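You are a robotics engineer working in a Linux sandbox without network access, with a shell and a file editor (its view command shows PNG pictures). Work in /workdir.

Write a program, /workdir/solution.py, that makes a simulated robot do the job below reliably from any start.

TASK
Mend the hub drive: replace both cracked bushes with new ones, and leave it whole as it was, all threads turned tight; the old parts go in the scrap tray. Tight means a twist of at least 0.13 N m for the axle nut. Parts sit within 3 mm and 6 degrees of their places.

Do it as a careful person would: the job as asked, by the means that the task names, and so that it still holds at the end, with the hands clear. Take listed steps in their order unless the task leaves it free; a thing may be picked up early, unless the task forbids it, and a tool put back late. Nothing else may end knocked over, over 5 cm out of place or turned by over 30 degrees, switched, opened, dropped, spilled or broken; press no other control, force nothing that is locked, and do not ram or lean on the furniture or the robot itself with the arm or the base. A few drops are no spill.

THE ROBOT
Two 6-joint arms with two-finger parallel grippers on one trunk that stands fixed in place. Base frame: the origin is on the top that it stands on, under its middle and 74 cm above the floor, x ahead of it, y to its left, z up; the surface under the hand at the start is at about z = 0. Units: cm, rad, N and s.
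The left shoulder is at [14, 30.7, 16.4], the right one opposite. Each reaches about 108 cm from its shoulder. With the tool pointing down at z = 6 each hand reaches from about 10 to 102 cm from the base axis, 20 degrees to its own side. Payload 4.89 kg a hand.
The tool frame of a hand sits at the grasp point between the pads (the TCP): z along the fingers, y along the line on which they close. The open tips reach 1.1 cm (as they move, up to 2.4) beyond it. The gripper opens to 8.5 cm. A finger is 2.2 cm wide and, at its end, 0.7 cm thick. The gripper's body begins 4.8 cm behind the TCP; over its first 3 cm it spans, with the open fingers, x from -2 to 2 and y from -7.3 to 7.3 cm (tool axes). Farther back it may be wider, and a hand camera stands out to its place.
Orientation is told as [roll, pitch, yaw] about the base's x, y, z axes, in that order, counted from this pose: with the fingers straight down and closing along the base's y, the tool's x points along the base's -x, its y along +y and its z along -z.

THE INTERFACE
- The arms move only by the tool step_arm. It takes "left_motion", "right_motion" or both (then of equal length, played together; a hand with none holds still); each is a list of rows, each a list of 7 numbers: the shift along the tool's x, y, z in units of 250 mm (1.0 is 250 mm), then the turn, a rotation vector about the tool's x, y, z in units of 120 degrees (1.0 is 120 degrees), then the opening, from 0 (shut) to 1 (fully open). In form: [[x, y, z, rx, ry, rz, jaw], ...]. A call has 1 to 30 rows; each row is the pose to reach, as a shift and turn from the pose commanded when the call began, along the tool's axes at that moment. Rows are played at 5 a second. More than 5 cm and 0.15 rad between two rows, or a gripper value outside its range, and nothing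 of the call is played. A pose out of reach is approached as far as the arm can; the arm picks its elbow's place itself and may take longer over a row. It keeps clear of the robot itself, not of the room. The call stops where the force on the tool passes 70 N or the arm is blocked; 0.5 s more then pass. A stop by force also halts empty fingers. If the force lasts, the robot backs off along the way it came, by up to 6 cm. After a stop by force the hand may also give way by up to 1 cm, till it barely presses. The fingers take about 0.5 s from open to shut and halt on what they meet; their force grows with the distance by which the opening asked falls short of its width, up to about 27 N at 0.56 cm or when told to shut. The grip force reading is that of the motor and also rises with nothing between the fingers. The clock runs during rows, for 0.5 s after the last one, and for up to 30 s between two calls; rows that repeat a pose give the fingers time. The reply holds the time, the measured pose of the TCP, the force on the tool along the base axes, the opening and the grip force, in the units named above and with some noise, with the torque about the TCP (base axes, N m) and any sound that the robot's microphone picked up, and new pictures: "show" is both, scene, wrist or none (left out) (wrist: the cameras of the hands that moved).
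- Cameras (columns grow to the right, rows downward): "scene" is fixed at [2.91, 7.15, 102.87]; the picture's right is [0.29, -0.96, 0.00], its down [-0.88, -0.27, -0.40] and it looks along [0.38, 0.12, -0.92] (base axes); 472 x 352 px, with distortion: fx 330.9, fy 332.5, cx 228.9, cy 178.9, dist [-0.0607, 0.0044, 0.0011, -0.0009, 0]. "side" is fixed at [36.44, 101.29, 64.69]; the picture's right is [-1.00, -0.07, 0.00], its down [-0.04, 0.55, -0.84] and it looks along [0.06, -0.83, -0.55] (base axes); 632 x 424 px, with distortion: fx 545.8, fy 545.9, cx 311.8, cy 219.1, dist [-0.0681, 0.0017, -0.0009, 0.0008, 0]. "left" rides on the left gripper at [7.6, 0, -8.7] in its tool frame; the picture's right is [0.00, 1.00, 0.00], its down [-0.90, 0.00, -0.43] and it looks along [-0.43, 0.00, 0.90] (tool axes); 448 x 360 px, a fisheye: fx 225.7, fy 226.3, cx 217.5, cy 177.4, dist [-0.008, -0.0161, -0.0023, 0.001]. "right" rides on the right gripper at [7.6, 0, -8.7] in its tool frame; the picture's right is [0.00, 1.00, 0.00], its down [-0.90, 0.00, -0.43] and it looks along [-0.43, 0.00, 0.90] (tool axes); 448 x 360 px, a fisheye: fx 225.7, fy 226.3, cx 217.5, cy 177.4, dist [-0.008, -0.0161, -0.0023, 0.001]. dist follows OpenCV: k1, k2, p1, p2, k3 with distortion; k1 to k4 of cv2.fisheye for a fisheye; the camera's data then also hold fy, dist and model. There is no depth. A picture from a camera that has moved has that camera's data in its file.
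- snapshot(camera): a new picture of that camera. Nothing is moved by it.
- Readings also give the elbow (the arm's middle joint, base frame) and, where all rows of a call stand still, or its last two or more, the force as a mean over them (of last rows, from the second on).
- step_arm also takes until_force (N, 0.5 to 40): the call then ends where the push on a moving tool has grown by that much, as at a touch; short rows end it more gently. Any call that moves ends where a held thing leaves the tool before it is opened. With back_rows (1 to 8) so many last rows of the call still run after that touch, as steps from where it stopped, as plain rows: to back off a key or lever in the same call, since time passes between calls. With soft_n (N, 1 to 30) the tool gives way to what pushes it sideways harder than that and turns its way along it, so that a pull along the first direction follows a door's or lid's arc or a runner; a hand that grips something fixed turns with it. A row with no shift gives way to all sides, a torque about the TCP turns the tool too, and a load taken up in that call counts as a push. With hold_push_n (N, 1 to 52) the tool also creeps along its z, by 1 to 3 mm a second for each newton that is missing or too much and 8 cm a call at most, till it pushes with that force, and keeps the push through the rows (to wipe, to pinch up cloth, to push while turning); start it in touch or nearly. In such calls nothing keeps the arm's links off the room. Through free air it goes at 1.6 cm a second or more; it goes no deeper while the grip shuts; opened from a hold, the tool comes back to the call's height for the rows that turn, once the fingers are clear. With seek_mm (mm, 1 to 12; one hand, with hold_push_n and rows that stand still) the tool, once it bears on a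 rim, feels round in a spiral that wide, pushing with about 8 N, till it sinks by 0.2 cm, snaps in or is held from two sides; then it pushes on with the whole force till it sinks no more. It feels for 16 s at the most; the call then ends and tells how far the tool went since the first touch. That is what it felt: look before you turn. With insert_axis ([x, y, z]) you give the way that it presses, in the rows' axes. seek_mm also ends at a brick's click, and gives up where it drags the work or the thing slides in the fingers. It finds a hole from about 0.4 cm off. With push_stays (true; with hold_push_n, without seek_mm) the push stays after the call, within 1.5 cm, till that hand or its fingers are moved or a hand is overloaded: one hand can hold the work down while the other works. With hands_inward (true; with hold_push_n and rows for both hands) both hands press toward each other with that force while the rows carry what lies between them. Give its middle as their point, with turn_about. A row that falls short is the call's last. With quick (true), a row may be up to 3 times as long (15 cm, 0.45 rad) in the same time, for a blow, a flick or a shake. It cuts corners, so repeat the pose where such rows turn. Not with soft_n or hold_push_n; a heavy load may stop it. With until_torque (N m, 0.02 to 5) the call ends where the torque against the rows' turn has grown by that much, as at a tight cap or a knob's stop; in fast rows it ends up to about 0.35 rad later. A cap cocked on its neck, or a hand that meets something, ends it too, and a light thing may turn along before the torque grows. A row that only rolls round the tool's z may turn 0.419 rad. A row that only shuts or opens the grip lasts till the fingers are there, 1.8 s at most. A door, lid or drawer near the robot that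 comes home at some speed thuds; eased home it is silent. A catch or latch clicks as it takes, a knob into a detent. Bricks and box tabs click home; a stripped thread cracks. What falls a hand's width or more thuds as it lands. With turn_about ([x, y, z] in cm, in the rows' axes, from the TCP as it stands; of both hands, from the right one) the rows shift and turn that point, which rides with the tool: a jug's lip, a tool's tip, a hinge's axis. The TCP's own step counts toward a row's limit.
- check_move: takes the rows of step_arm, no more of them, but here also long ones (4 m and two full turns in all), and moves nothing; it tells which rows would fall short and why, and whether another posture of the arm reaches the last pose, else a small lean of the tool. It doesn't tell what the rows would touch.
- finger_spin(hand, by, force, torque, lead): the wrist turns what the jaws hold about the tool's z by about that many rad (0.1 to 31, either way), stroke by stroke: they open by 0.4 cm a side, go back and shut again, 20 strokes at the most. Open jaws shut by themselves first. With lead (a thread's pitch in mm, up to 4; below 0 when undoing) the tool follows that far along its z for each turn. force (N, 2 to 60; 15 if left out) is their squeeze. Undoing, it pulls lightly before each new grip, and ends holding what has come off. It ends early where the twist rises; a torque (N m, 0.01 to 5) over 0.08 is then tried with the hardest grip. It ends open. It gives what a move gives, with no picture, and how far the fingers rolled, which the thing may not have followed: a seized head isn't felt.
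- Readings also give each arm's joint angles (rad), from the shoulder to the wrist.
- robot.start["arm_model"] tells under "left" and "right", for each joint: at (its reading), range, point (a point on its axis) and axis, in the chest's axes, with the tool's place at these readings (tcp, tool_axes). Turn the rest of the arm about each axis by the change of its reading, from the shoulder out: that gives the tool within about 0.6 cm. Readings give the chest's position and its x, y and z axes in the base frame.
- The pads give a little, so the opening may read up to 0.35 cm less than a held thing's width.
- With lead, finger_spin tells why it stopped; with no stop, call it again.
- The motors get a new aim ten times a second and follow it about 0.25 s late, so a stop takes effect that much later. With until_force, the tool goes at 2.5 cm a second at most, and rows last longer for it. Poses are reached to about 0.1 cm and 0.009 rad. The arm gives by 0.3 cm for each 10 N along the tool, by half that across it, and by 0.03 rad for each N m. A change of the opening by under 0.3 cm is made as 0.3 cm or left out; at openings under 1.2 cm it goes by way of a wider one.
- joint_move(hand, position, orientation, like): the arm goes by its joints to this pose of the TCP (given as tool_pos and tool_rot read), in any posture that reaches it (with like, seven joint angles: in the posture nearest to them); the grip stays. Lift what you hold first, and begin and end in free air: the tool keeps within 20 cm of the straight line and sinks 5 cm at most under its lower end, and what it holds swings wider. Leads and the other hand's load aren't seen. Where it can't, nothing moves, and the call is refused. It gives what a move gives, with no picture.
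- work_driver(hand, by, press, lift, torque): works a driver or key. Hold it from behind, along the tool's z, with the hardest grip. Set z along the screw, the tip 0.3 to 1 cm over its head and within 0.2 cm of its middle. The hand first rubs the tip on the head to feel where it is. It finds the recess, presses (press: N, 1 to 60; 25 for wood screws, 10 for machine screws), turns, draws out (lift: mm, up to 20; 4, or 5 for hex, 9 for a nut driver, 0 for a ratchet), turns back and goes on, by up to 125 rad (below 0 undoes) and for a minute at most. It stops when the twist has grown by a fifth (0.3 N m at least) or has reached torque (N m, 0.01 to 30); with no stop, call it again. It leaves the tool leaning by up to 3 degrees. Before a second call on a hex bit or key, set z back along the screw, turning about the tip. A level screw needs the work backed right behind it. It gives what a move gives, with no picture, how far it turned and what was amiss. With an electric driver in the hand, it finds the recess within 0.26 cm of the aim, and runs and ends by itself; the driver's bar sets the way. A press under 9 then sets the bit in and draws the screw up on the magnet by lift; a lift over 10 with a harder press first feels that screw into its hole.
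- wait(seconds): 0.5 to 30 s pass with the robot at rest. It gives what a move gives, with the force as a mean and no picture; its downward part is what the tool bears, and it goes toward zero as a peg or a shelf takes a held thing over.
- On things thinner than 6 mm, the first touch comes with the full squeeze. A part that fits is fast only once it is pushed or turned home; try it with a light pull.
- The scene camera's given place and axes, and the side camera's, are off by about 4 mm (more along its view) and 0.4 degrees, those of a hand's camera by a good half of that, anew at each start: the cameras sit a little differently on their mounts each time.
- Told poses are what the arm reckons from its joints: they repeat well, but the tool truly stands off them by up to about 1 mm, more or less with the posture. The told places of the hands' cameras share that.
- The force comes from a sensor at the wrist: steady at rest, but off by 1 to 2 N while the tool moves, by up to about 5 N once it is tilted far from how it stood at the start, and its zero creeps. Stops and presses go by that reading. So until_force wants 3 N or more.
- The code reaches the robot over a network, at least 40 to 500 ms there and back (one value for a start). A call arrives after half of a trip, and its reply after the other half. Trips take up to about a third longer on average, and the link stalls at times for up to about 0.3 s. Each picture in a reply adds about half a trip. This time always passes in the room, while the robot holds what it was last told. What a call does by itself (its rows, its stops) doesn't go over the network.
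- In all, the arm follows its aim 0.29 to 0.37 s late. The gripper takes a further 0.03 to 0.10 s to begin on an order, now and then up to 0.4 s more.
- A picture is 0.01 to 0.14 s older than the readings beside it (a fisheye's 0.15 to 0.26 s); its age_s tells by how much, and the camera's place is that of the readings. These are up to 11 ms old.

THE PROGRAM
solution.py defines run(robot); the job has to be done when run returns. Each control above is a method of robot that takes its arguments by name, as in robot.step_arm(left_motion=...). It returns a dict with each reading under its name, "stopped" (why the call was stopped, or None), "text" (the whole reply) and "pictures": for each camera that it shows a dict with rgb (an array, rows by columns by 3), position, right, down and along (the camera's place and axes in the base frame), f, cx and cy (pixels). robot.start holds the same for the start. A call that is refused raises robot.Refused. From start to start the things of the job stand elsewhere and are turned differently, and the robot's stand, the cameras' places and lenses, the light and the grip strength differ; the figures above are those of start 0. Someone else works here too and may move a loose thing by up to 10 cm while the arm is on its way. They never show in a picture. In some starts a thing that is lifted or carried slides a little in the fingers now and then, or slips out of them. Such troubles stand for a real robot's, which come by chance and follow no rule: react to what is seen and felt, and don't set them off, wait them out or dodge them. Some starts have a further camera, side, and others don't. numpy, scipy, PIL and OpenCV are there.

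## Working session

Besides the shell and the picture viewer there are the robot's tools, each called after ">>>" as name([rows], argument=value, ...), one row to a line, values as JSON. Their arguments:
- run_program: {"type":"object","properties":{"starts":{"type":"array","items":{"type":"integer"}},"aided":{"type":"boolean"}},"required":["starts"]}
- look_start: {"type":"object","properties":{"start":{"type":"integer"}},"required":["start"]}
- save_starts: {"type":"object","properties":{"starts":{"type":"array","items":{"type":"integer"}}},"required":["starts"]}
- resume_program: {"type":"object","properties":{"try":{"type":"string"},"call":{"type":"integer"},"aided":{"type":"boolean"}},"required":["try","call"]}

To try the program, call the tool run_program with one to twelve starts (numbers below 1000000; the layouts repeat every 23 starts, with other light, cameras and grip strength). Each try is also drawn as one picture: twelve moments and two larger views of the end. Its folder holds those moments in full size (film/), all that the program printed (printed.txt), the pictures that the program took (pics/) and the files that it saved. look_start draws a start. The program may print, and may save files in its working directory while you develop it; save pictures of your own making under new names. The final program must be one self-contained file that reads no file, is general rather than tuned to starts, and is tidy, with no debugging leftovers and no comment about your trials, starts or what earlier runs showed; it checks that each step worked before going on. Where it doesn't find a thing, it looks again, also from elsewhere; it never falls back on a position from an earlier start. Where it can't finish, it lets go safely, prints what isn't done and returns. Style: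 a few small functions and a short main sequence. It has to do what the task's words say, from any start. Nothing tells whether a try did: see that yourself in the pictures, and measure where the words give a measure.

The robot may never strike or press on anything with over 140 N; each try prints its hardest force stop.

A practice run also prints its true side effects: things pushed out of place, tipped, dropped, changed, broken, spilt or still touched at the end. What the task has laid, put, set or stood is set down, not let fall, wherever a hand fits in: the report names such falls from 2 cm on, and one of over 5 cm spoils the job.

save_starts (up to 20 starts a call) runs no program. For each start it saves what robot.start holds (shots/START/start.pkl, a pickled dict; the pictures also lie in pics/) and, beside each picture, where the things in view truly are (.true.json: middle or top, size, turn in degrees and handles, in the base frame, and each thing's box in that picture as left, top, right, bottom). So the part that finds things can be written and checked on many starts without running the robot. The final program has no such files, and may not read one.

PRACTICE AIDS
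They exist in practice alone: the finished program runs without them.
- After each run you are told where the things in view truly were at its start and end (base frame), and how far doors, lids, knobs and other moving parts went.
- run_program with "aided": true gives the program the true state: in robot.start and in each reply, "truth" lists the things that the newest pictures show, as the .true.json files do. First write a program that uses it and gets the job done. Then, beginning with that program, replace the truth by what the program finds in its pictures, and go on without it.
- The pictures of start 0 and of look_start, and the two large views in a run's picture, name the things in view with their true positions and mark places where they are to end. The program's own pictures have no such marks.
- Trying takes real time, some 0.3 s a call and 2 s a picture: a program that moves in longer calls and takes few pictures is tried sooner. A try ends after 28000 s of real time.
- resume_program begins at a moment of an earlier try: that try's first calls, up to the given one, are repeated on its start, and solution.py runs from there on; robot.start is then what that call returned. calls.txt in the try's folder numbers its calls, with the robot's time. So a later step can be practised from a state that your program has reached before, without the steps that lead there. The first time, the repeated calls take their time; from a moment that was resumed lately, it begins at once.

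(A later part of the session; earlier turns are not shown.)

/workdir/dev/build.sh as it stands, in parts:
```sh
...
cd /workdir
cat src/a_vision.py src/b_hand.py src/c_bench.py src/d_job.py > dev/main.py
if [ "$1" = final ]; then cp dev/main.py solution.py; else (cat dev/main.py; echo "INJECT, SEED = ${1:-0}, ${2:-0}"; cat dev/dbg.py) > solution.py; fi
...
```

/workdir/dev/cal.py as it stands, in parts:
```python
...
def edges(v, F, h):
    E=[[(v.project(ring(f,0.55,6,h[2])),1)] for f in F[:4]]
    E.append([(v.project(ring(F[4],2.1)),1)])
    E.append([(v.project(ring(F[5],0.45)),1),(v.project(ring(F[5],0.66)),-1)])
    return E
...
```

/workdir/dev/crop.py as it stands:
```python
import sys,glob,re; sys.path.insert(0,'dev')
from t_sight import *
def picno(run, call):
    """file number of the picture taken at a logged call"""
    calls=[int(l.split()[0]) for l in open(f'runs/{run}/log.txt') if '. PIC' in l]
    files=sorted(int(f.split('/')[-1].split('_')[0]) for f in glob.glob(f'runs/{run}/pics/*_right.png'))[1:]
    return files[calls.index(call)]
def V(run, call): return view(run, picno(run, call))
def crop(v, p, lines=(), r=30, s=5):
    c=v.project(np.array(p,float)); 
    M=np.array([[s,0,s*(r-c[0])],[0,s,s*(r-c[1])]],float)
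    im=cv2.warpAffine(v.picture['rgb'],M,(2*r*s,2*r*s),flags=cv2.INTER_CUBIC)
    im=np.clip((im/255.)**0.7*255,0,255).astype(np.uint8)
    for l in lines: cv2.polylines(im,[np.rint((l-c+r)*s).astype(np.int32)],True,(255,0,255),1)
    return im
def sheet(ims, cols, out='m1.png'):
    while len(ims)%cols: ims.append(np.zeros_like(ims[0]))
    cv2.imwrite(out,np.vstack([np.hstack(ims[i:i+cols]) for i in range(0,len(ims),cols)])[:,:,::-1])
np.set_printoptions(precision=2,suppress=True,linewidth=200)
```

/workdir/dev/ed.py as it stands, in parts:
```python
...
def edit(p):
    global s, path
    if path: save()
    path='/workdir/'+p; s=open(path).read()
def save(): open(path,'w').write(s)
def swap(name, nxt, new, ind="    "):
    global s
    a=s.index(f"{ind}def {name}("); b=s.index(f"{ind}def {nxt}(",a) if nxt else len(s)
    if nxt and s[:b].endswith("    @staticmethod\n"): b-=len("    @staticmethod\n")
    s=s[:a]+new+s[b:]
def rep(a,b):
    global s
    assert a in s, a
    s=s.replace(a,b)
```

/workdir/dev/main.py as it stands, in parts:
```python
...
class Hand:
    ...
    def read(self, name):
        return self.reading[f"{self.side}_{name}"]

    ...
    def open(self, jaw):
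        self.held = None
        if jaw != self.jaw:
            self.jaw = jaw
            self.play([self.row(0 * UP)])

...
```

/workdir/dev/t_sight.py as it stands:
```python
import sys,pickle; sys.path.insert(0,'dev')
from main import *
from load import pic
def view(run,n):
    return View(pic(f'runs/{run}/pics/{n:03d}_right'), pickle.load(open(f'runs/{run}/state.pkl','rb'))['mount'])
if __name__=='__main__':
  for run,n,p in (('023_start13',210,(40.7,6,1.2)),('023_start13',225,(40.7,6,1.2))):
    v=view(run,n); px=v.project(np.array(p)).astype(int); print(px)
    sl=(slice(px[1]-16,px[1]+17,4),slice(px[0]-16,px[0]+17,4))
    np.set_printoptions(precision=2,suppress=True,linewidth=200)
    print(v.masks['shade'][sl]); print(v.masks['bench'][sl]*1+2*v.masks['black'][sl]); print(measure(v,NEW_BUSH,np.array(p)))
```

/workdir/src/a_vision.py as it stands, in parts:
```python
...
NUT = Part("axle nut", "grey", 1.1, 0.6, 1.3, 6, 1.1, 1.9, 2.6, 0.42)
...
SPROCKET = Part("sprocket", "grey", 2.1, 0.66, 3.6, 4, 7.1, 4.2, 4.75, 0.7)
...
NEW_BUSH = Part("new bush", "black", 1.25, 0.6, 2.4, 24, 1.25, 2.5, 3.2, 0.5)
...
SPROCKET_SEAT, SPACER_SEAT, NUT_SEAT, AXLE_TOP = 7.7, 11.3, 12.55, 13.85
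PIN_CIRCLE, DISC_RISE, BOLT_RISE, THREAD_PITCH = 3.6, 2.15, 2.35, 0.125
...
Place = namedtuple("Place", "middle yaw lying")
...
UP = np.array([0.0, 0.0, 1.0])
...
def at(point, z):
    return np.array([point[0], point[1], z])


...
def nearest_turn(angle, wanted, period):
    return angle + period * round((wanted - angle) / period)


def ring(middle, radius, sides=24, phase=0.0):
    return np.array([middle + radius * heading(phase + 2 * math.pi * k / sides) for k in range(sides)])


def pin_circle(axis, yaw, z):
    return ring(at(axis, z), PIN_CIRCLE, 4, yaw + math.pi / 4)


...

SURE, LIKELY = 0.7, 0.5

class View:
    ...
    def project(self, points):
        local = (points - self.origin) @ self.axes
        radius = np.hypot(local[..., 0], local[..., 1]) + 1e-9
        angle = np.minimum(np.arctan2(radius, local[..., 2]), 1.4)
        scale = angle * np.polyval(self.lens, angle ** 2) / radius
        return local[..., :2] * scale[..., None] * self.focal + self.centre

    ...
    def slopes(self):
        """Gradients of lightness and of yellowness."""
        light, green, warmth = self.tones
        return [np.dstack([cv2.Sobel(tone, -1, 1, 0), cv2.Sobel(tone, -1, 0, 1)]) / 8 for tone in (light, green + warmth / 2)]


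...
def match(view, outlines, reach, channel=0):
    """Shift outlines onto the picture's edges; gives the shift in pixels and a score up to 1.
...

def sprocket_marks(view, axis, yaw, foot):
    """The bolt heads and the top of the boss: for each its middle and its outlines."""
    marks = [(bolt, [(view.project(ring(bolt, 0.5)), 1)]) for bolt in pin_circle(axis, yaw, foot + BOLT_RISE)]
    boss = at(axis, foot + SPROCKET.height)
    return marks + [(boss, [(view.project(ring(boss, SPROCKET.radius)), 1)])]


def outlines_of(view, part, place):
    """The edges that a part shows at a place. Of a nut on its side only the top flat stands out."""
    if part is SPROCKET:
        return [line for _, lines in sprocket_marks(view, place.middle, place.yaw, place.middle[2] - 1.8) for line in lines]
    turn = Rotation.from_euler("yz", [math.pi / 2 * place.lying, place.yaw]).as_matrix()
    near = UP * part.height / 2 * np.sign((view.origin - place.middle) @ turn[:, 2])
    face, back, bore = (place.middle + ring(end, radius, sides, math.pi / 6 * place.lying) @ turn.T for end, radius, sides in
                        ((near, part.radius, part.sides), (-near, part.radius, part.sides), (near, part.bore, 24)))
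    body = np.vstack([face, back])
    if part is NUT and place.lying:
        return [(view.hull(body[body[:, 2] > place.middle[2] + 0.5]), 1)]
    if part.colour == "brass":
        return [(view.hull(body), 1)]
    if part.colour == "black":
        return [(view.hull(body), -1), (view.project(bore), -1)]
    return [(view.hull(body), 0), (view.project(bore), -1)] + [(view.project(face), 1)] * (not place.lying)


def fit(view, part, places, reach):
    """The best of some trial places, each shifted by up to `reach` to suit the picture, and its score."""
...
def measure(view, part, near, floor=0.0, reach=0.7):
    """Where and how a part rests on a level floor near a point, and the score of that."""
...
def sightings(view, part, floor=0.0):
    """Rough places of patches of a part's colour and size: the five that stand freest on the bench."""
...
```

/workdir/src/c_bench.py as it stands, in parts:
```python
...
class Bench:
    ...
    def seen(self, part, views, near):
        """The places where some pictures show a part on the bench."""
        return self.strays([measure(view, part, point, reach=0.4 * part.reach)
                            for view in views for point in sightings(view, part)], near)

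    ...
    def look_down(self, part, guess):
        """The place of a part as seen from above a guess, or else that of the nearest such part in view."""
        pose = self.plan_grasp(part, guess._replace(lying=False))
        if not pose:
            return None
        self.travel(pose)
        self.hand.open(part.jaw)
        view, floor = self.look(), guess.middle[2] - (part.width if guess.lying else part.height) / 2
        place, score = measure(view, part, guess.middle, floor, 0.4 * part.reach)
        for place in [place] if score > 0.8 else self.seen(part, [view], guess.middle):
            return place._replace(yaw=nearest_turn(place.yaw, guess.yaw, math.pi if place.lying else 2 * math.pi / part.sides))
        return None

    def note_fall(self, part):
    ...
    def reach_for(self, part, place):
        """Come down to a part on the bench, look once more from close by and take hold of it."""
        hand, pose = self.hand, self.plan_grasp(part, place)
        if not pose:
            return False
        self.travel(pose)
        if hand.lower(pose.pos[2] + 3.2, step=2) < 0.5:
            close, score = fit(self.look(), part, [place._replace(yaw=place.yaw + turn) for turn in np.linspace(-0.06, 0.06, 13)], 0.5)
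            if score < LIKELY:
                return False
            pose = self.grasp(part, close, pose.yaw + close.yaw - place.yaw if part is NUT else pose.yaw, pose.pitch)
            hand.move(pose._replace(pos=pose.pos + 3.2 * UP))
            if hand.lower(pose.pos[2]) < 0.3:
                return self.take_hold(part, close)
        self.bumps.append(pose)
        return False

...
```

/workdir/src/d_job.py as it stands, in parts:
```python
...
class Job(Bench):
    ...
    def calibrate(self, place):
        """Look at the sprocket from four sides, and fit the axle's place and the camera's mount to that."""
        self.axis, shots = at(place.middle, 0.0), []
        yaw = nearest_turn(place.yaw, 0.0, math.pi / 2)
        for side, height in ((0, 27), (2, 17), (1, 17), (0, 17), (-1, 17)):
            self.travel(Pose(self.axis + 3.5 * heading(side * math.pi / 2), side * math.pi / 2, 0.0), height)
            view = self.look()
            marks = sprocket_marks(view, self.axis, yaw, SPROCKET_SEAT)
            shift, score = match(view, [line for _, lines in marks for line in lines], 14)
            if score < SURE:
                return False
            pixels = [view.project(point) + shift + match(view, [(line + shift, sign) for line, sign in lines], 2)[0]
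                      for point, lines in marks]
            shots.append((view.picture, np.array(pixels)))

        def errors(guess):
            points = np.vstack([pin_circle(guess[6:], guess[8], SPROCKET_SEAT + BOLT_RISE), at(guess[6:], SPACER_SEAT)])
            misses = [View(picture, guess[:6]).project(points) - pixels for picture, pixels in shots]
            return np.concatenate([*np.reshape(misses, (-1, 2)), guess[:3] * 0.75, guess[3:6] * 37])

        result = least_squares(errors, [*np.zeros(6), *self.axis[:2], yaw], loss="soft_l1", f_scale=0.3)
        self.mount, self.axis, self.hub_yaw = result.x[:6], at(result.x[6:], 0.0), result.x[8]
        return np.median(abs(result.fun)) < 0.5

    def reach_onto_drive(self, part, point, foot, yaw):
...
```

```bash
cd /workdir; grep -v '\. r \[\|best_pose\|PIC\|tray_in\|\. l \[' runs/031_start40/log.txt | cut -c1-130 | awk 'NR>12' | head -150; grep "left the tool" runs/031_start40/log.txt | cut -c1-120
```

```text
  62   134   < take_hold True
  62   134  < unscrew_nut True
  62   134  > take_off axle nut [31.49  2.98  0.  ] 13.30 fn
  63   135   > park
  65   137    > set_down 2.60
  69   149    < set_down True
  69   149  > take_off spacer [31.49  2.98  0.  ] 11.30 fn
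  69   149   > reach_onto_drive spacer [31.49  2.98  0.  ] 11.30 -0.33
  74   161    > take_hold spacer Pl([31.46  2.97 11.91],0.01,False)
  75   163    < take_hold True
  75   163   < reach_onto_drive True
  76   165   > park
  78   167    > set_down 2.67
  82   179    < set_down True
  82   179  > take_off sprocket [31.49  2.98  0.  ] 7.70 fn
  82   179   > reach_onto_drive sprocket [31.49  2.98  0.  ] 7.70 -0.07
  89   191    > take_hold sprocket Pl([31.38  2.96  9.52],0.01,False)
  90   193    < take_hold True
  90   193   < reach_onto_drive True
  91   197   > park
  93   200    > set_down 4.76
  97   212    < set_down True
  97   212 > swap_bushes
  97   212  > find_cracked
 103   221  < find_cracked [[34.05  0.45  9.1 ]
 [34.02  5.54  9.1 ]]
 103   221  > scrap_bush [34.05  0.45  9.1 ]
 103   221   > take_off cracked bush [34.05  0.45  9.1 ] 6.80 fn
 103   221    > reach_onto_drive cracked bush [34.05  0.45  9.1 ] 6.80 2.36
 109   232     > take_hold cracked bush Pl([34.05  0.4   8.04],0.01,False)
 110   233     < take_hold True
 110   233    < reach_onto_drive True
 111   238    > lay_in_tray
 111   238     > spot_in_tray
 112   238     < spot_in_tray [[-0.49  2.45  0.  ],Po([15.46 -2.07  4.19],2.02,-0.00)]
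 115   242     > set_down 4.19
 119   254     < set_down True
 119   254  > scrap_bush [34.02  5.54  9.1 ]
 119   254   > take_off cracked bush [34.02  5.54  9.1 ] 6.80 fn
 119   254    > reach_onto_drive cracked bush [34.02  5.54  9.1 ] 6.80 0.79
 125   266     > take_hold cracked bush Pl([33.99  5.5   8.04],0.01,False)
 126   267     < take_hold True
 126   267    < reach_onto_drive True
 127   272    > lay_in_tray
 127   272     > spot_in_tray
 128   272     < spot_in_tray [[ 0.48 -2.45 -0.  ],Po([16.52 -6.44  4.19],1.50,-0.00)]
 131   276     > set_down 4.19
 135   287     < set_down True
 135   287  > fit_part new bush [34.05  0.45  9.1 ] 8.00 7.40 fn fn
 135   287   > bring new bush [34.05  0.45  9.1 ] 8.00 fn
 135   287    > fetch new bush
 135   287     > seen new bush [view,view,view,view] [31.49  2.98  0.  ]
 135   287     < seen [Pl([ 23.11 -16.     1.2 ],0.00,False),Pl([ 20.37 -27.32   1.25],1.48,True),Pl([ 62.99 -28.86   1.25],0.30,T
 135   287     > pick new bush Pl([ 23.11 -16.     1.2 ],0.00,False)
 135   287      > look_down new bush Pl([ 23.11 -16.     1.2 ],0.00,False)
 140   293      < look_down Pl([ 23.12 -15.32   1.2 ],0.00,False)
 140   293      > reach_for new bush Pl([ 23.12 -15.32   1.2 ],0.00,False)
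 144   300       fit new bush [Pl([ 23.15 -15.34   1.2 ],-0.03,False),0.96] from Pl([ 23.12 -15.32   1.2 ],0.00,False)
 146   304       > take_hold new bush Pl([ 23.15 -15.34   1.2 ],-0.03,False)
 147   305       < take_hold True
 147   305      < reach_for True
 147   305     < pick True
 149   310    > has_slid
 150   310     fit new bush [Pl([33.92  0.38 15.97],0.76,False),0.74] from Pl([34.03  0.48 15.97],0.76,False)
 150   310    < has_slid False
 150   310   < bring Po([34.05  0.44 11.24],2.36,-0.00)
 150   310   > feel_in Po([34.05  0.44 11.24],2.36,-0.00) 0.60
 152   316   < feel_in True
 152   316   > press_home [34.05  0.45  9.1 ]
 158   327   < press_home True
 158   327  > fit_part new bush [34.02  5.54  9.1 ] 8.00 7.40 fn fn
 158   327   > bring new bush [34.02  5.54  9.1 ] 8.00 fn
 158   327    > fetch new bush
 158   327     > seen new bush [] [31.49  2.98  0.  ]
 158   327     < seen []
 158   327     > survey [0. 0. 0.]
 168   342     > seen new bush [view,view,view,view] [31.49  2.98  0.  ]
 168   342     < seen [Pl([ 20.51 -26.5    1.25],1.48,True),Pl([ 63.29 -28.85   1.25],0.22,True)]
 168   342     > pick new bush Pl([ 20.51 -26.5    1.25],1.48,True)
 168   342      > look_down new bush Pl([ 20.51 -26.5    1.25],1.48,True)
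 169   342        . check right hand would fall short: row 4 (row 4: the arm would meet the robot's body; short by 3.4 cm and 0.0 
 170   342        . check right hand would fall short: row 4 (row 4: the arm would meet the robot's body; short by 3.4 cm and 0.0 
 171   342        . check right hand would fall short: row 4 (row 4: the arm would meet the robot's body; short by 3.4 cm and 0.0 
 172   342        . check right hand would fall short: row 4 (row 4: the arm would meet the robot's body; short by 3.4 cm and 0.0 
 173   342        . check right hand would fall short: row 4 (row 4: the arm would meet the robot's body; short by 3.4 cm and 0.0 
 174   342        . check right hand would fall short: row 4 (row 4: the arm would meet the robot's body; short by 9.5 cm and 0.0 
 175   342        . check right hand would fall short: row 4 (row 4: the arm would meet the robot's body; short by 3.4 cm and 0.0 
 176   342        . check right hand would fall short: row 4 (row 4: the arm would meet the robot's body; short by 3.4 cm and 0.0 
 177   342        . check right hand would fall short: row 4 (row 4: the arm would meet the robot's body; short by 8.6 cm and 0.0 
 178   342        . check right hand would fall short: row 4 (row 4: the arm would meet the robot's body; short by 3.4 cm and 0.0 
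 179   342        . check right hand would fall short: row 4 (row 4: the arm would meet the robot's body; short by 3.4 cm and 0.0 
 180   342        . check right hand would fall short: row 4 (row 4: the arm would meet the robot's body; short by 3.4 cm and 0.0 
 181   342        . check right hand would fall short: row 3, 4 (row 3: the arm would meet the robot's body; short by 1.5 cm and 0
 185   349      < look_down Pl([ 20.3  -26.67   1.2 ],1.57,False)
 185   349      > reach_for new bush Pl([ 20.3  -26.67   1.2 ],1.57,False)
 186   349        . check right hand would fall short: row 4 (row 4: the arm would meet the robot's body; short by 3.6 cm and 0.0 
 187   349        . check right hand would fall short: row 4 (row 4: the arm would meet the robot's body; short by 3.6 cm and 0.0 
 188   349        . check right hand would fall short: row 4 (row 4: the arm would meet the robot's body; short by 3.6 cm and 0.0 
 189   349        . check right hand would fall short: row 4 (row 4: the arm would meet the robot's body; short by 8.7 cm and 0.0 
 190   349        . check right hand would fall short: row 4 (row 4: the arm would meet the robot's body; short by 3.6 cm and 0.0 
 191   349        . check right hand would fall short: row 4 (row 4: the arm would meet the robot's body; short by 9.9 cm and 0.0 
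 192   349        . check right hand would fall short: row 4 (row 4: the arm would meet the robot's body; short by 3.6 cm and 0.0 
 193   349        . check right hand would fall short: row 4 (row 4: the arm would meet the robot's body; short by 9.7 cm and 0.0 
 194   349        . check right hand would fall short: row 4 (row 4: the arm would meet the robot's body; short by 3.6 cm and 0.0 
 195   349        . check right hand would fall short: row 4 (row 4: the arm would meet the robot's body; short by 9.0 cm and 0.0 
 196   349        . check right hand would fall short: row 4 (row 4: the arm would meet the robot's body; short by 3.6 cm and 0.0 
 197   349        . check right hand would fall short: row 4 (row 4: the arm would meet the robot's body; short by 3.6 cm and 0.0 
 198   349        . check right hand would fall short: row 4 (row 4: the arm would meet the robot's body; short by 3.6 cm and 0.0 
 199   349        . check right hand would fall short: row 4 (row 4: the arm would meet the robot's body; short by 3.6 cm and 0.0 
 200   349        . check right hand would fall short: row 4 (row 4: the arm would meet the robot's body; short by 3.6 cm and 0.0 
 201   349        . check right hand would fall short: row 4 (row 4: the arm would meet the robot's body; short by 3.6 cm and 0.0 
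 202   349        . check right hand would fall short: row 4 (row 4: the arm would meet the robot's body; short by 3.6 cm and 0.0 
 203   349        . check right hand would fall short: row 4 (row 4: the arm would meet the robot's body; short by 3.6 cm and 0.0 
 204   349        . check right hand would fall short: row 4 (row 4: the arm would meet the robot's body; short by 3.6 cm and 0.0 
 205   349        . check right hand would fall short: row 4 (row 4: the arm would meet the robot's body; short by 3.6 cm and 0.0 
 206   349        . check right hand would fall short: row 3, 4 (row 3: joint 6 at its end (1 is at the shoulder); short by 0.2 cm
 207   349        . check right hand would fall short: row 3, 4 (row 3: joint 6 at its end (1 is at the shoulder); short by 0.1 cm
 211   358       fit new bush [Pl([ 20.26 -26.7    1.2 ],1.63,False),0.96] from Pl([ 20.3  -26.67   1.2 ],1.57,False)
 213   362       > take_hold new bush Pl([ 20.26 -26.7    1.2 ],1.63,False)
 214   363       < take_hold True
 214   363      < reach_for True
 214   363     < pick True
 214   363     > park
 217   368      > set_down 3.13
 221   380      < set_down True
 221   380     > pick new bush Pl([31.5  -8.75  1.2 ],2.08,False)
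 221   380      > look_down new bush Pl([31.5  -8.75  1.2 ],2.08,False)
 225   384      < look_down Pl([31.46 -8.79  1.2 ],2.09,False)
 225   384      > reach_for new bush Pl([31.46 -8.79  1.2 ],2.09,False)
 229   390       fit new bush [Pl([31.48 -8.79  1.2 ],2.09,False),0.97] from Pl([31.46 -8.79  1.2 ],2.09,False)
 231   394       > take_hold new bush Pl([31.48 -8.79  1.2 ],2.09,False)
 232   395       < take_hold True
 232   395      < reach_for True
 232   395     < pick True
 233   397   ! bring Slipped 
 233   397   > bring new bush [34.02  5.54  9.1 ] 8.00 fn
 233   397    > fetch new bush
 233   397     > pick new bush Pl([31.41 -8.81  1.2 ],0.00,False)
 233   397      > look_down new bush Pl([31.41 -8.81  1.2 ],0.00,False)
 237   400       > seen new bush [view] [31.41 -8.81  1.2 ]
 237   400       < seen [Pl([ 32.43 -12.7    1.25],2.16,True)]
 237   400      < look_down Pl([ 32.43 -12.7    1.25],-0.98,True)
 237   400      > look_down new bush Pl([ 32.43 -12.7    1.25],-0.98,True)
 240   402      < look_down Pl([ 32.41 -12.67   1.25],-1.00,True)
 240   402      > reach_for new bush Pl([ 32.41 -12.67   1.25],-1.00,True)
 244   410       fit new bush [Pl([ 32.43 -12.71   1.25],-0.97,True),0.92] from Pl([ 32.41 -12.67   1.25],-1.00,True)
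 246   414       > take_hold new bush Pl([ 32.43 -12.71   1.25],-0.97,True)
 247   415       < take_hold True
 247   415      < reach_for True
 247   415     < pick True
 233   397    . r [31.41, -8.81, 17.85] [-0.005, -0.007, 1.569] F [0.1, -0.2, -0.5] Tz 0.01 gap 0.0  STOP stopped in row
 337   573     . r [25.19, 12.53, 17.46] [0.003, 0.002, 0.632] F [-0.2, 0.5, -0.3] Tz 0.01 gap 0.0  STOP stopped in row 
 353   597       . r [26.33, 15.74, 15.9] [-0.002, 0.847, 0.991] F [1.5, -1.1, -1.9] Tz -0.16 gap 0.0  STOP stopped in r
```

```bash
cd /workdir; grep -v '\. r \[\|best_pose\|PIC\|tray_in\|\. l \[\|\. check\|take_hold\|set_down\|< pick\|< reach_for True' runs/031_start40/log.txt | cut -c1-150 | awk '$1>=247' | head -120
```

```text
 [34.02  5.54  9.1 ]]
 247   415     > park
 254   433     > pick new bush Pl([28.  15.   1.2],-2.14,False)
 254   433      > look_down new bush Pl([28.  15.   1.2],-2.14,False)
 258   438      < look_down Pl([28.34 15.39  1.2 ],-2.09,False)
 258   438      > reach_for new bush Pl([28.34 15.39  1.2 ],-2.09,False)
 262   445       fit new bush [Pl([28.36 15.46  1.2 ],-2.05,False),0.73] from Pl([28.34 15.39  1.2 ],-2.09,False)
 267   455    > has_slid
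 268   455     fit new bush [Pl([33.96  5.46 15.94],-2.05,False),0.73] from Pl([34.05  5.55 15.94],-2.05,False)
 268   455    < has_slid False
 268   455   < bring Po([34.09  5.6  11.29],0.79,-0.00)
 268   455   > feel_in Po([34.09  5.6  11.29],0.79,-0.00) 0.60
 273   465   < feel_in True
 273   465   > press_home [34.02  5.54  9.1 ]
 279   475   < press_home True
 279   475 > build_drive
 279   475  > fit_sprocket
 279   475   > fit_part sprocket [31.49  2.98  0.  ] 12.05 7.70 fn fn
 279   475    > bring sprocket [31.49  2.98  0.  ] 12.05 fn
 279   475     > fetch sprocket
 279   475      > pick sprocket Pl([35.5 23.   1.8],0.00,False)
 279   475       > look_down sprocket Pl([35.5 23.   1.8],0.00,False)
 283   479       < look_down Pl([35.61 22.98  1.8 ],0.00,False)
 283   479       > reach_for sprocket Pl([35.61 22.98  1.8 ],0.00,False)
 287   485        fit sprocket [Pl([35.61 23.    1.8 ],0.01,False),0.92] from Pl([35.61 22.98  1.8 ],0.00,False)
 292   496     > has_slid
 293   496      fit sprocket [Pl([31.37  3.13 16.43],0.00,False),0.72] from Pl([31.34  3.08 16.43],0.00,False)
 293   496     < has_slid False
 293   496    < bring Po([31.47  2.96 16.92],0.78,0.00)
 293   496    > feel_in Po([31.47  2.96 16.92],0.78,0.00) 2.50 8
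 298   508    < feel_in True
 301   514  > fit_spacer
 301   514   > fit_part spacer [31.49  2.98  0.  ] 13.85 11.30 fn fn
 301   514    > bring spacer [31.49  2.98  0.  ] 13.85 fn
 301   514     > fetch spacer
 301   514      > pick spacer Pl([42.5  -8.25  0.65],0.27,False)
 301   514       > look_down spacer Pl([42.5  -8.25  0.65],0.27,False)
 306   520       < look_down Pl([42.63 -8.09  0.65],0.26,False)
 306   520       > reach_for spacer Pl([42.63 -8.09  0.65],0.26,False)
 310   526        fit spacer [Pl([42.63 -8.15  0.65],0.25,False),0.89] from Pl([42.63 -8.09  0.65],0.26,False)
 315   536     > has_slid
 316   536      fit spacer [Pl([31.37  2.93 15.47],0.25,False),0.87] from Pl([31.39  2.91 15.47],0.25,False)
 316   536     < has_slid False
 316   536    < bring Po([31.49  2.91 16.51],1.57,0.00)
 316   536    > feel_in Po([31.49  2.91 16.51],1.57,0.00) 1.90
 319   544    < feel_in True
 323   550  > fit_nut
 323   550   > fit_part axle nut [31.49  2.98  0.  ] 13.85 13.30 fn fn
 323   550    > bring axle nut [31.49  2.98  0.  ] 13.85 fn
 323   550     > fetch axle nut
 323   550      > pick axle nut Pl([23.   15.75  0.65],2.81,False)
 323   550       > look_down axle nut Pl([23.   15.75  0.65],2.81,False)
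 328   556       < look_down Pl([23.12 15.69  0.65],2.83,False)
 328   556       > reach_for axle nut Pl([23.12 15.69  0.65],2.83,False)
 332   564        fit axle nut [Pl([23.   15.74  0.65],2.81,False),0.87] from Pl([23.12 15.69  0.65],2.83,False)
 337   573    ! bring Slipped 
 337   573    > bring axle nut [31.49  2.98  0.  ] 13.85 fn
 337   573     > fetch axle nut
 337   573      > pick axle nut Pl([25.19 12.53  0.65],0.00,False)
 337   573       > look_down axle nut Pl([25.19 12.53  0.65],0.00,False)
 341   578        > seen axle nut [view] [25.19 12.53  0.65]
 341   578        < seen [Pl([25.66 14.62  0.95],0.96,True),Pl([15.61 -3.88  0.95],0.16,True),Pl([15.92 -8.48  0.95],2.80,True)]
 341   578       < look_down Pl([25.66 14.62  0.95],0.96,True)
 341   578       > look_down axle nut Pl([25.66 14.62  0.95],0.96,True)
 344   580       < look_down Pl([25.65 14.56  0.95],0.96,True)
 344   580       > reach_for axle nut Pl([25.65 14.56  0.95],0.96,True)
 348   590        fit axle nut [Pl([25.68 14.65  0.95],0.99,True),0.94] from Pl([25.65 14.56  0.95],0.96,True)
 351   595      > park
 353   597      ! park Slipped 
 353   597     ! fetch Slipped 
 353   597    ! bring Slipped 
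 353   597    > bring axle nut [31.49  2.98  0.  ] 13.85 fn
 353   597     > fetch axle nut
 353   597      > pick axle nut Pl([26.33 15.74  0.65],0.00,False)
 353   597       > look_down axle nut Pl([26.33 15.74  0.65],0.00,False)
 358   602        > seen axle nut [view] [26.33 15.74  0.65]
 358   602        < seen [Pl([14.42 11.5   0.95],1.34,True)]
 358   602       < look_down Pl([14.42 11.5   0.95],1.34,True)
 358   602       > look_down axle nut Pl([14.42 11.5   0.95],1.34,True)
 361   604       < look_down Pl([14.37 11.6   0.95],1.34,True)
 361   604       > reach_for axle nut Pl([14.37 11.6   0.95],1.34,True)
 365   612        fit axle nut [Pl([14.43 11.56  0.95],1.32,True),0.45] from Pl([14.37 11.6   0.95],1.34,True)
 365   612       < reach_for False
 365   612       > look_down axle nut Pl([14.37 11.6   0.95],1.34,True)
 369   616       < look_down Pl([14.41 11.61  0.95],1.36,True)
 369   616       > reach_for axle nut Pl([14.41 11.61  0.95],1.36,True)
 373   623        fit axle nut [Pl([14.42 11.59  0.95],1.35,True),0.45] from Pl([14.41 11.61  0.95],1.36,True)
 373   623       < reach_for False
 373   623       > look_down axle nut Pl([14.41 11.61  0.95],1.36,True)
 377   628       < look_down Pl([14.4  11.58  0.95],1.32,True)
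 377   628       > reach_for axle nut Pl([14.4  11.58  0.95],1.32,True)
 381   635        fit axle nut [Pl([14.43 11.54  0.95],1.38,True),0.45] from Pl([14.4  11.58  0.95],1.32,True)
 381   635       < reach_for False
 381   635       > look_down axle nut Pl([14.4  11.58  0.95],1.32,True)
 385   639       < look_down Pl([14.42 11.61  0.95],1.36,True)
 385   639       > reach_for axle nut Pl([14.42 11.61  0.95],1.36,True)
 389   646        fit axle nut [Pl([14.45 11.54  0.95],1.37,True),0.39] from Pl([14.42 11.61  0.95],1.36,True)
 389   646       < reach_for False
 389   646      > survey [0. 0. 0.]
 399   662      > seen axle nut [view,view,view,view] [26.33 15.74  0.65]
 399   662      < seen [Pl([14.46 11.53  0.95],1.30,True)]
 399   662      > pick axle nut Pl([14.46 11.53  0.95],1.30,True)
 399   662       > look_down axle nut Pl([14.46 11.53  0.95],1.30,True)
 403   667       < look_down Pl([14.45 11.53  0.95],1.46,True)
 403   667       > reach_for axle nut Pl([14.45 11.53  0.95],1.46,True)
 407   676        fit axle nut [Pl([14.41 11.55  0.95],1.40,True),0.39] from Pl([14.45 11.53  0.95],1.46,True)
 407   676       < reach_for False
 407   676       > look_down axle nut Pl([14.45 11.53  0.95],1.46,True)
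 411   680       < look_down Pl([14.38 11.62  0.95],1.34,True)
 411   680       > reach_for axle nut Pl([14.38 11.62  0.95],1.34,True)
 415   687        fit axle nut [Pl([14.44 11.55  0.95],1.35,True),0.45] from Pl([14.38 11.62  0.95],1.34,True)
 415   687       < reach_for False
 415   687       > look_down axle nut Pl([14.38 11.62  0.95],1.34,True)
 419   691       < look_down Pl([14.4  11.61  0.95],1.34,True)
 419   691       > reach_for axle nut Pl([14.4  11.61  0.95],1.34,True)
 423   698        fit axle nut [Pl([14.44 11.61  0.95],1.33,True),0.45] from Pl([14.4  11.61  0.95],1.34,True)
 423   698       < reach_for False
 423   698       > look_down axle nut Pl([14.4  11.61  0.95],1.34,True)
 427   703       < look_down Pl([14.39 11.64  0.95],1.32,True)
 427   703       > reach_for axle nut Pl([14.39 11.64  0.95],1.32,True)
```

```bash
cd /workdir; cat > dev/t40.py <<'EOF'
from crop import *
run='031_start40'; ims=[]
calls=[int(l.split()[0]) for l in open(f'runs/{run}/log.txt') if '. PIC' in l][:4]
for call in calls:
    v=V(run,call); r=[measure(v,NEW_BUSH,p,reach=0.5) for p in sightings(v,NEW_BUSH)]
    print(call,[(pl.middle,pl.lying,round(float(s),2)) for pl,s in r])
    ims.append(crop(v,(63,-28.9,1.2),[l for pl,s in r if s>0.7 for l,_ in outlines_of(v,NEW_BUSH,pl)],r=50,s=3))
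sheet(ims,4)
EOF
python dev/t40.py
```

```text
7 [(array([ 20.41, -26.72,   1.2 ]), False, 0.95), (array([ 23.16, -15.36,   1.2 ]), False, 0.92)]
9 [(array([ 61.36, -17.6 ,   1.25]), True, 0.59), (array([ 45.82, -38.48,   1.25]), True, 0.65), (array([ 20.51, -26.72,   1.25]), True, 0.96), (array([ 23.31, -15.33,   1.2 ]), False, 0.97)]
11 [(array([6.48, 1.94, 1.2 ]), False, 0.49), (array([ 46.16, -37.84,   1.25]), True, 0.61), (array([ 20.49, -26.51,   1.25]), True, 0.97), (array([ 23.28, -15.16,   1.2 ]), False, 0.96)]
13 [(array([ 63.05, -28.37,   1.25]), True, 0.72), (array([ 20.41, -26.64,   1.2 ]), False, 0.95), (array([ 23.25, -15.39,   1.2 ]), False, 0.84)]
```

View /workdir/m1.png

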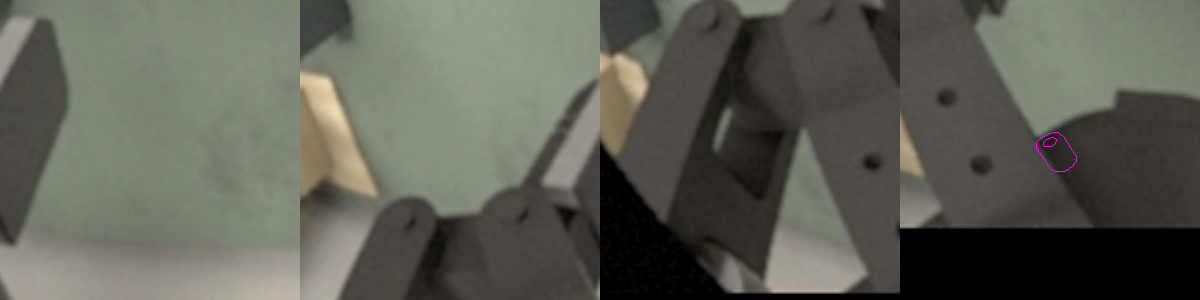

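```bash
cd /workdir; grep -v 'best_pose\|tray_in\|\. l \[\|\. check\|set_down\|< pick' runs/031_start40/log.txt | cut -c1-150 | awk '$1>=361 && $1<=365'; grep "fit axle nut" runs/031_start40/log.txt | cut -c1-110| tail -12; cat > dev/t40.py <<'EOF'
from crop import *
run='031_start40'; ims=[]
for call in (361,365,389,407):
    v=V(run,call); pl,s=fit(v,NUT,[Place(np.array([14.4,11.58,0.95]),1.34+t,True) for t in np.linspace(-.06,.06,5)],0.5)
    print(call,pl,s)
    ims.append(crop(v,pl.middle,[l for l,_ in outlines_of(v,NUT,pl)],r=50,s=3))
sheet(ims,4)
EOF
python dev/t40.py
```

```text
 361   604        . PIC 361
 361   604       < look_down Pl([14.37 11.6   0.95],1.34,True)
 361   604       > reach_for axle nut Pl([14.37 11.6   0.95],1.34,True)
 363   606        . r [14.11, 10.62, 17.25] [-0.002, -0.351, 1.338] F [0.1, 1.5, 0.2] Tz -0.02 gap 3.6  
 364   612        . r [14.1, 10.56, 6.04] [-0.002, -0.351, 1.338] F [-0.1, 1.1, 1.0] Tz -0.02 gap 3.6 {'until_force': 6} 
 365   612        . PIC 365
 365   612        fit axle nut [Pl([14.43 11.56  0.95],1.32,True),0.45] from Pl([14.37 11.6   0.95],1.34,True)
 365   612       < reach_for False
 365   612       > look_down axle nut Pl([14.37 11.6   0.95],1.34,True)
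 439   722        fit axle nut [Pl([14.46 11.58  0.95],1.38,True),0.49] from Pl([14.41 11.63  0.95],1.32,True)
 472   804        fit axle nut [Pl([14.43 11.55  0.95],1.32,True),0.36] from Pl([14.44 11.58  0.95],1.38,True)
 480   816        fit axle nut [Pl([14.43 11.59  0.95],1.38,True),0.36] from Pl([14.4  11.64  0.95],1.36,True)
 488   827        fit axle nut [Pl([14.45 11.53  0.95],1.36,True),0.44] from Pl([14.41 11.64  0.95],1.34,True)
 496   838        fit axle nut [Pl([14.41 11.54  0.95],1.37,True),0.37] from Pl([14.41 11.64  0.95],1.36,True)
 504   850        fit axle nut [Pl([14.46 11.58  0.95],1.37,True),0.45] from Pl([14.4  11.6   0.95],1.38,True)
 537   930        fit axle nut [Pl([14.43 11.55  0.95],1.36,True),0.34] from Pl([14.42 11.52  0.95],1.42,True)
 545   942        fit axle nut [Pl([14.41 11.55  0.95],1.36,True),0.41] from Pl([14.4  11.59  0.95],1.38,True)
 553   953        fit axle nut [Pl([14.41 11.56  0.95],1.39,True),0.39] from Pl([14.38 11.6   0.95],1.34,True)
 561   964        fit axle nut [Pl([14.39 11.6   0.95],1.37,True),0.50] from Pl([14.39 11.61  0.95],1.32,True)
 579  1003        fit axle nut [Pl([28.31 -8.86  0.65],-0.35,False),0.59] from Pl([28.35 -8.75  0.65],-0.37,Fa
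 585  1014      fit axle nut [Pl([31.48  2.97 15.4 ],1.32,False),0.90] from Pl([31.51  2.99 15.4 ],1.32,False)
361 Place(middle=array([14.36, 11.59,  0.95]), yaw=np.float64(1.34), lying=True) 0.9264671796186976
365 Place(middle=array([14.43, 11.56,  0.95]), yaw=np.float64(1.34), lying=True) 0.4512121583534786
389 Place(middle=array([14.45, 11.54,  0.95]), yaw=np.float64(1.37), lying=True) 0.3924500536561821
407 Place(middle=array([14.41, 11.55,  0.95]), yaw=np.float64(1.37), lying=True) 0.3948664612581379
```

View /workdir/m1.png

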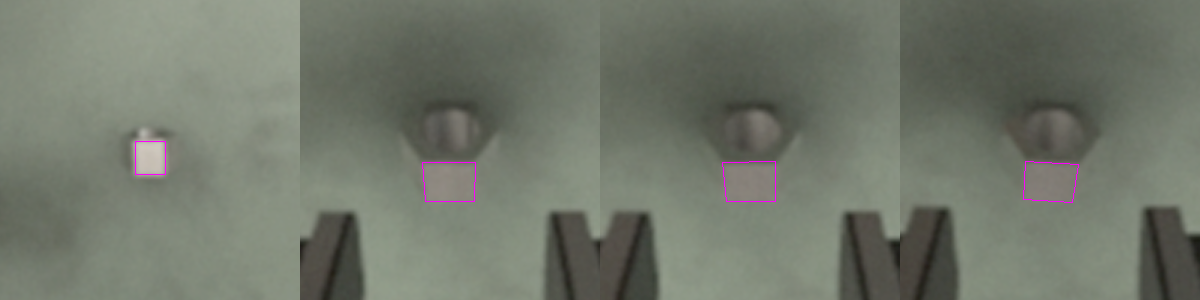

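```bash
cd /workdir; python - <<'EOF'
import glob,re,collections,numpy as np
np.set_printoptions(precision=2,suppress=True,linewidth=200)
S=collections.defaultdict(list)
for f in sorted(glob.glob('runs/0*_start*/log.txt')):
    if f[5:8]<'026': continue
    L=open(f).read().split('\n')
    for i,l in enumerate(L):
        m=re.search(r' fit ([a-z ]+) \[Pl\(\[(.*?)\],[-\d.]+,(\w+)\),([\d.]+)\] from Pl\(\[(.*?)\]',l)
        if m:
            kind='slid' if 'has_slid' in L[i+1] else 'close'
            d=np.linalg.norm(np.array(m[2].split(),float)-np.array(m[5].split(),float))
            S[kind,m[1],m[3]].append((float(m[4]),round(d,2),f[5:-8],l.split()[0]))
for k,v in sorted(S.items()):
    v.sort(); print(k,len(v),np.quantile([x[0] for x in v],(0,.05,.25,.5)),[(a,float(b),c,d) for a,b,c,d in v[:4]])
EOF
```

```text
('close', 'axle nut', 'False') 143 [0.06 0.58 0.75 0.84] [(0.06, 0.59, '030_start18', '106'), (0.13, 0.62, '030_start14', '339'), (0.37, 0.11, '029_start8', '140'), (0.39, 0.07, '029_start8', '148')]
('close', 'axle nut', 'True') 35 [0.1  0.35 0.41 0.46] [(0.1, 0.5, '029_start19', '620'), (0.34, 0.03, '031_start40', '537'), (0.36, 0.03, '031_start40', '472'), (0.36, 0.06, '031_start40', '480')]
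('close', 'new bush', 'False') 171 [0.11 0.76 0.92 0.94] [(0.11, 0.66, '031_start55', '143'), (0.29, 0.11, '029_start15', '635'), (0.54, 0.09, '029_start15', '643'), (0.57, 0.02, '029_start8', '761')]
('close', 'new bush', 'True') 27 [0.23 0.6  0.85 0.89] [(0.23, 0.71, '027_start7', '151'), (0.58, 0.31, '027_start7', '130'), (0.64, 0.1, '027_start12', '176'), (0.79, 0.01, '027_start5', '430')]
('close', 'spacer', 'False') 134 [0.01 0.57 0.87 0.89] [(0.01, 0.56, '030_start19', '195'), (0.02, 0.21, '030_start10', '180'), (0.03, 0.32, '026_start13', '256'), (0.03, 0.74, '029_start15', '178')]
('close', 'spacer', 'True') 8 [0.04 0.32 0.85 0.87] [(0.04, 0.66, '029_start4', '192'), (0.85, 0.02, '027_start7', '387'), (0.85, 0.06, '028_start5', '325'), (0.87, 0.02, '028_start3', '346')]
('close', 'sprocket', 'False') 19 [0.02 0.04 0.91 0.93] [(0.02, 0.79, '031_start60', '219'), (0.04, 0.3, '031_start23', '197'), (0.13, 0.71, '031_start63', '257'), (0.91, 0.02, '031_start45', '226')]
('slid', 'axle nut', 'False') 14 [0.82 0.84 0.86 0.9 ] [(0.82, 0.05, '031_start47', '263'), (0.85, 0.08, '031_start55', '258'), (0.86, 0.01, '026_start6', '291'), (0.86, 0.08, '031_start60', '282')]
('slid', 'new bush', 'False') 33 [0.66 0.67 0.72 0.73] [(0.66, 0.13, '026_start13', '211'), (0.66, 0.13, '031_start55', '195'), (0.67, 0.12, '026_start22', '383'), (0.68, 0.11, '031_start29', '152')]
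('slid', 'spacer', 'False') 14 [0.85 0.86 0.89 0.91] [(0.85, 0.04, '026_start6', '270'), (0.87, 0.03, '031_start40', '316'), (0.88, 0.08, '031_start43', '260'), (0.89, 0.05, '031_start44', '228')]
('slid', 'sprocket', 'False') 16 [0.66 0.68 0.69 0.7 ] [(0.66, 0.03, '031_start43', '240'), (0.68, 0.09, '031_start47', '216'), (0.69, 0.05, '026_start20', '309'), (0.69, 0.06, '026_start6', '225')]
```

```bash
cd /workdir; cat dev/ed.py; cp -r src dev/src_031; PYTHONPATH=dev:$PYTHONPATH python - <<'EOF'
from ed import *
edit('src/a_vision.py')
rep('SURE, LIKELY = 0.7, 0.5','''# Scores of an outline on a picture's edges.
PLAIN, SURE, LIKELY, FAINT = 0.8, 0.7, 0.55, 0.3''')
rep('''        return [np.dstack([cv2.Sobel(tone, -1, 1, 0), cv2.Sobel(tone, -1, 0, 1)]) / 8 for tone in (light, green + warmth / 2)]''',
'''        return [np.dstack([cv2.Sobel(tone, -1, 1, 0), cv2.Sobel(tone, -1, 0, 1)]) / 8 for tone in (light, 1.8 * green + 0.9 * warmth)]''')
save()
edit('src/c_bench.py')
rep('''        for place in [place] if score > 0.8 else self.seen(part, [view], guess.middle):
            return place._replace(yaw=nearest_turn(place.yaw, guess.yaw, math.pi if place.lying else 2 * math.pi / part.sides))
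        return None
''','''        if score < PLAIN:
            self.bumps.append(pose)
            place = next(iter(self.seen(part, [view], guess.middle)), place if score > LIKELY else None)
        return place and place._replace(yaw=nearest_turn(place.yaw, guess.yaw, math.pi if place.lying else 2 * math.pi / part.sides))
''')
rep('''            if score < LIKELY:
                return False
''','''            if score < FAINT:
                return False
''')
save()
edit('src/d_job.py')
rep('''        self.axis, shots = at(place.middle, 0.0), []
        yaw = nearest_turn(place.yaw, 0.0, math.pi / 2)
''','''        self.axis, shots = at(place.middle, 0.0), []
        yaw = nearest_turn(place.yaw, 0.0, math.pi / 2)
        trials = [Place(place.middle + rise * UP, yaw, False) for rise in np.linspace(-1.2, 1.2, 9)]
''')
rep('''            marks = sprocket_marks(view, self.axis, yaw, SPROCKET_SEAT)
            shift, score = match(view, [line for _, lines in marks for line in lines], 14)
            if score < SURE:
                return False
            pixels = [view.project(point) + shift + match(view, [(line + shift, sign) for line, sign in lines], 2)[0]
                      for point, lines in marks]
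            shots.append((view.picture, np.array(pixels)))
''','''            seen, score = fit(view, SPROCKET, trials, 1.5)
            if score < LIKELY:
                return False
            pixels = [view.project(point) + match(view, [outline], 4)[0] for point, outline in sprocket_marks(view, seen)]
            shots.append((view.picture, np.array(pixels)))
''')
rep('''        self.mount, self.axis, self.hub_yaw = result.x[:6], at(result.x[6:], 0.0), result.x[8]
        return np.median(abs(result.fun)) < 0.5
''','''        if np.median(abs(result.fun)) > 0.5:
            return False
        self.mount, self.axis, self.hub_yaw = result.x[:6], at(result.x[6:], 0.0), result.x[8]
        return True
''')
save()
edit('src/a_vision.py')
swap('sprocket_marks','outlines_of','''def sprocket_marks(view, place):
    """The bolt heads and the top of the boss: for each its middle and its outline."""
    foot = place.middle[2] - SPROCKET.height / 2
    marks = [(bolt, 0.5) for bolt in pin_circle(place.middle, place.yaw, foot + BOLT_RISE)]
    marks.append((at(place.middle, foot + SPROCKET.height), SPROCKET.radius))
    return [(middle, (view.project(ring(middle, radius)), 1)) for middle, radius in marks]


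''','')
rep('''        return [line for _, lines in sprocket_marks(view, place.middle, place.yaw, place.middle[2] - 1.8) for line in lines]''',
'''        return [outline for _, outline in sprocket_marks(view, place)]''')
save()
EOF
grep -n "def sprocket_marks" -A 14 src/a_vision.py
```

```text
s=path=None
def edit(p):
    global s, path
    if path: save()
    path='/workdir/'+p; s=open(path).read()
def save(): open(path,'w').write(s)
def swap(name, nxt, new, ind="    "):
    global s
    a=s.index(f"{ind}def {name}("); b=s.index(f"{ind}def {nxt}(",a) if nxt else len(s)
    if nxt and s[:b].endswith("    @staticmethod\n"): b-=len("    @staticmethod\n")
    s=s[:a]+new+s[b:]
def rep(a,b):
    global s
    assert a in s, a
    s=s.replace(a,b)
181:def sprocket_marks(view, place):
182-    """The bolt heads and the top of the boss: for each its middle and its outline."""
183-    foot = place.middle[2] - SPROCKET.height / 2
184-    marks = [(bolt, 0.5) for bolt in pin_circle(place.middle, place.yaw, foot + BOLT_RISE)]
185-    marks.append((at(place.middle, foot + SPROCKET.height), SPROCKET.radius))
186-    return [(middle, (view.project(ring(middle, radius)), 1)) for middle, radius in marks]
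187-
188-
189-def outlines_of(view, part, place):
190-    """The edges that a part shows at a place. Of a nut on its side only the top flat stands out."""
191-    if part is SPROCKET:
192-        return [outline for _, outline in sprocket_marks(view, place)]
193-    turn = Rotation.from_euler("yz", [math.pi / 2 * place.lying, place.yaw]).as_matrix()
194-    near = UP * part.height / 2 * np.sign((view.origin - place.middle) @ turn[:, 2])
195-    face, back, bore = (place.middle + ring(end, radius, sides, math.pi / 6 * place.lying) @ turn.T for end, radius, sides in
```

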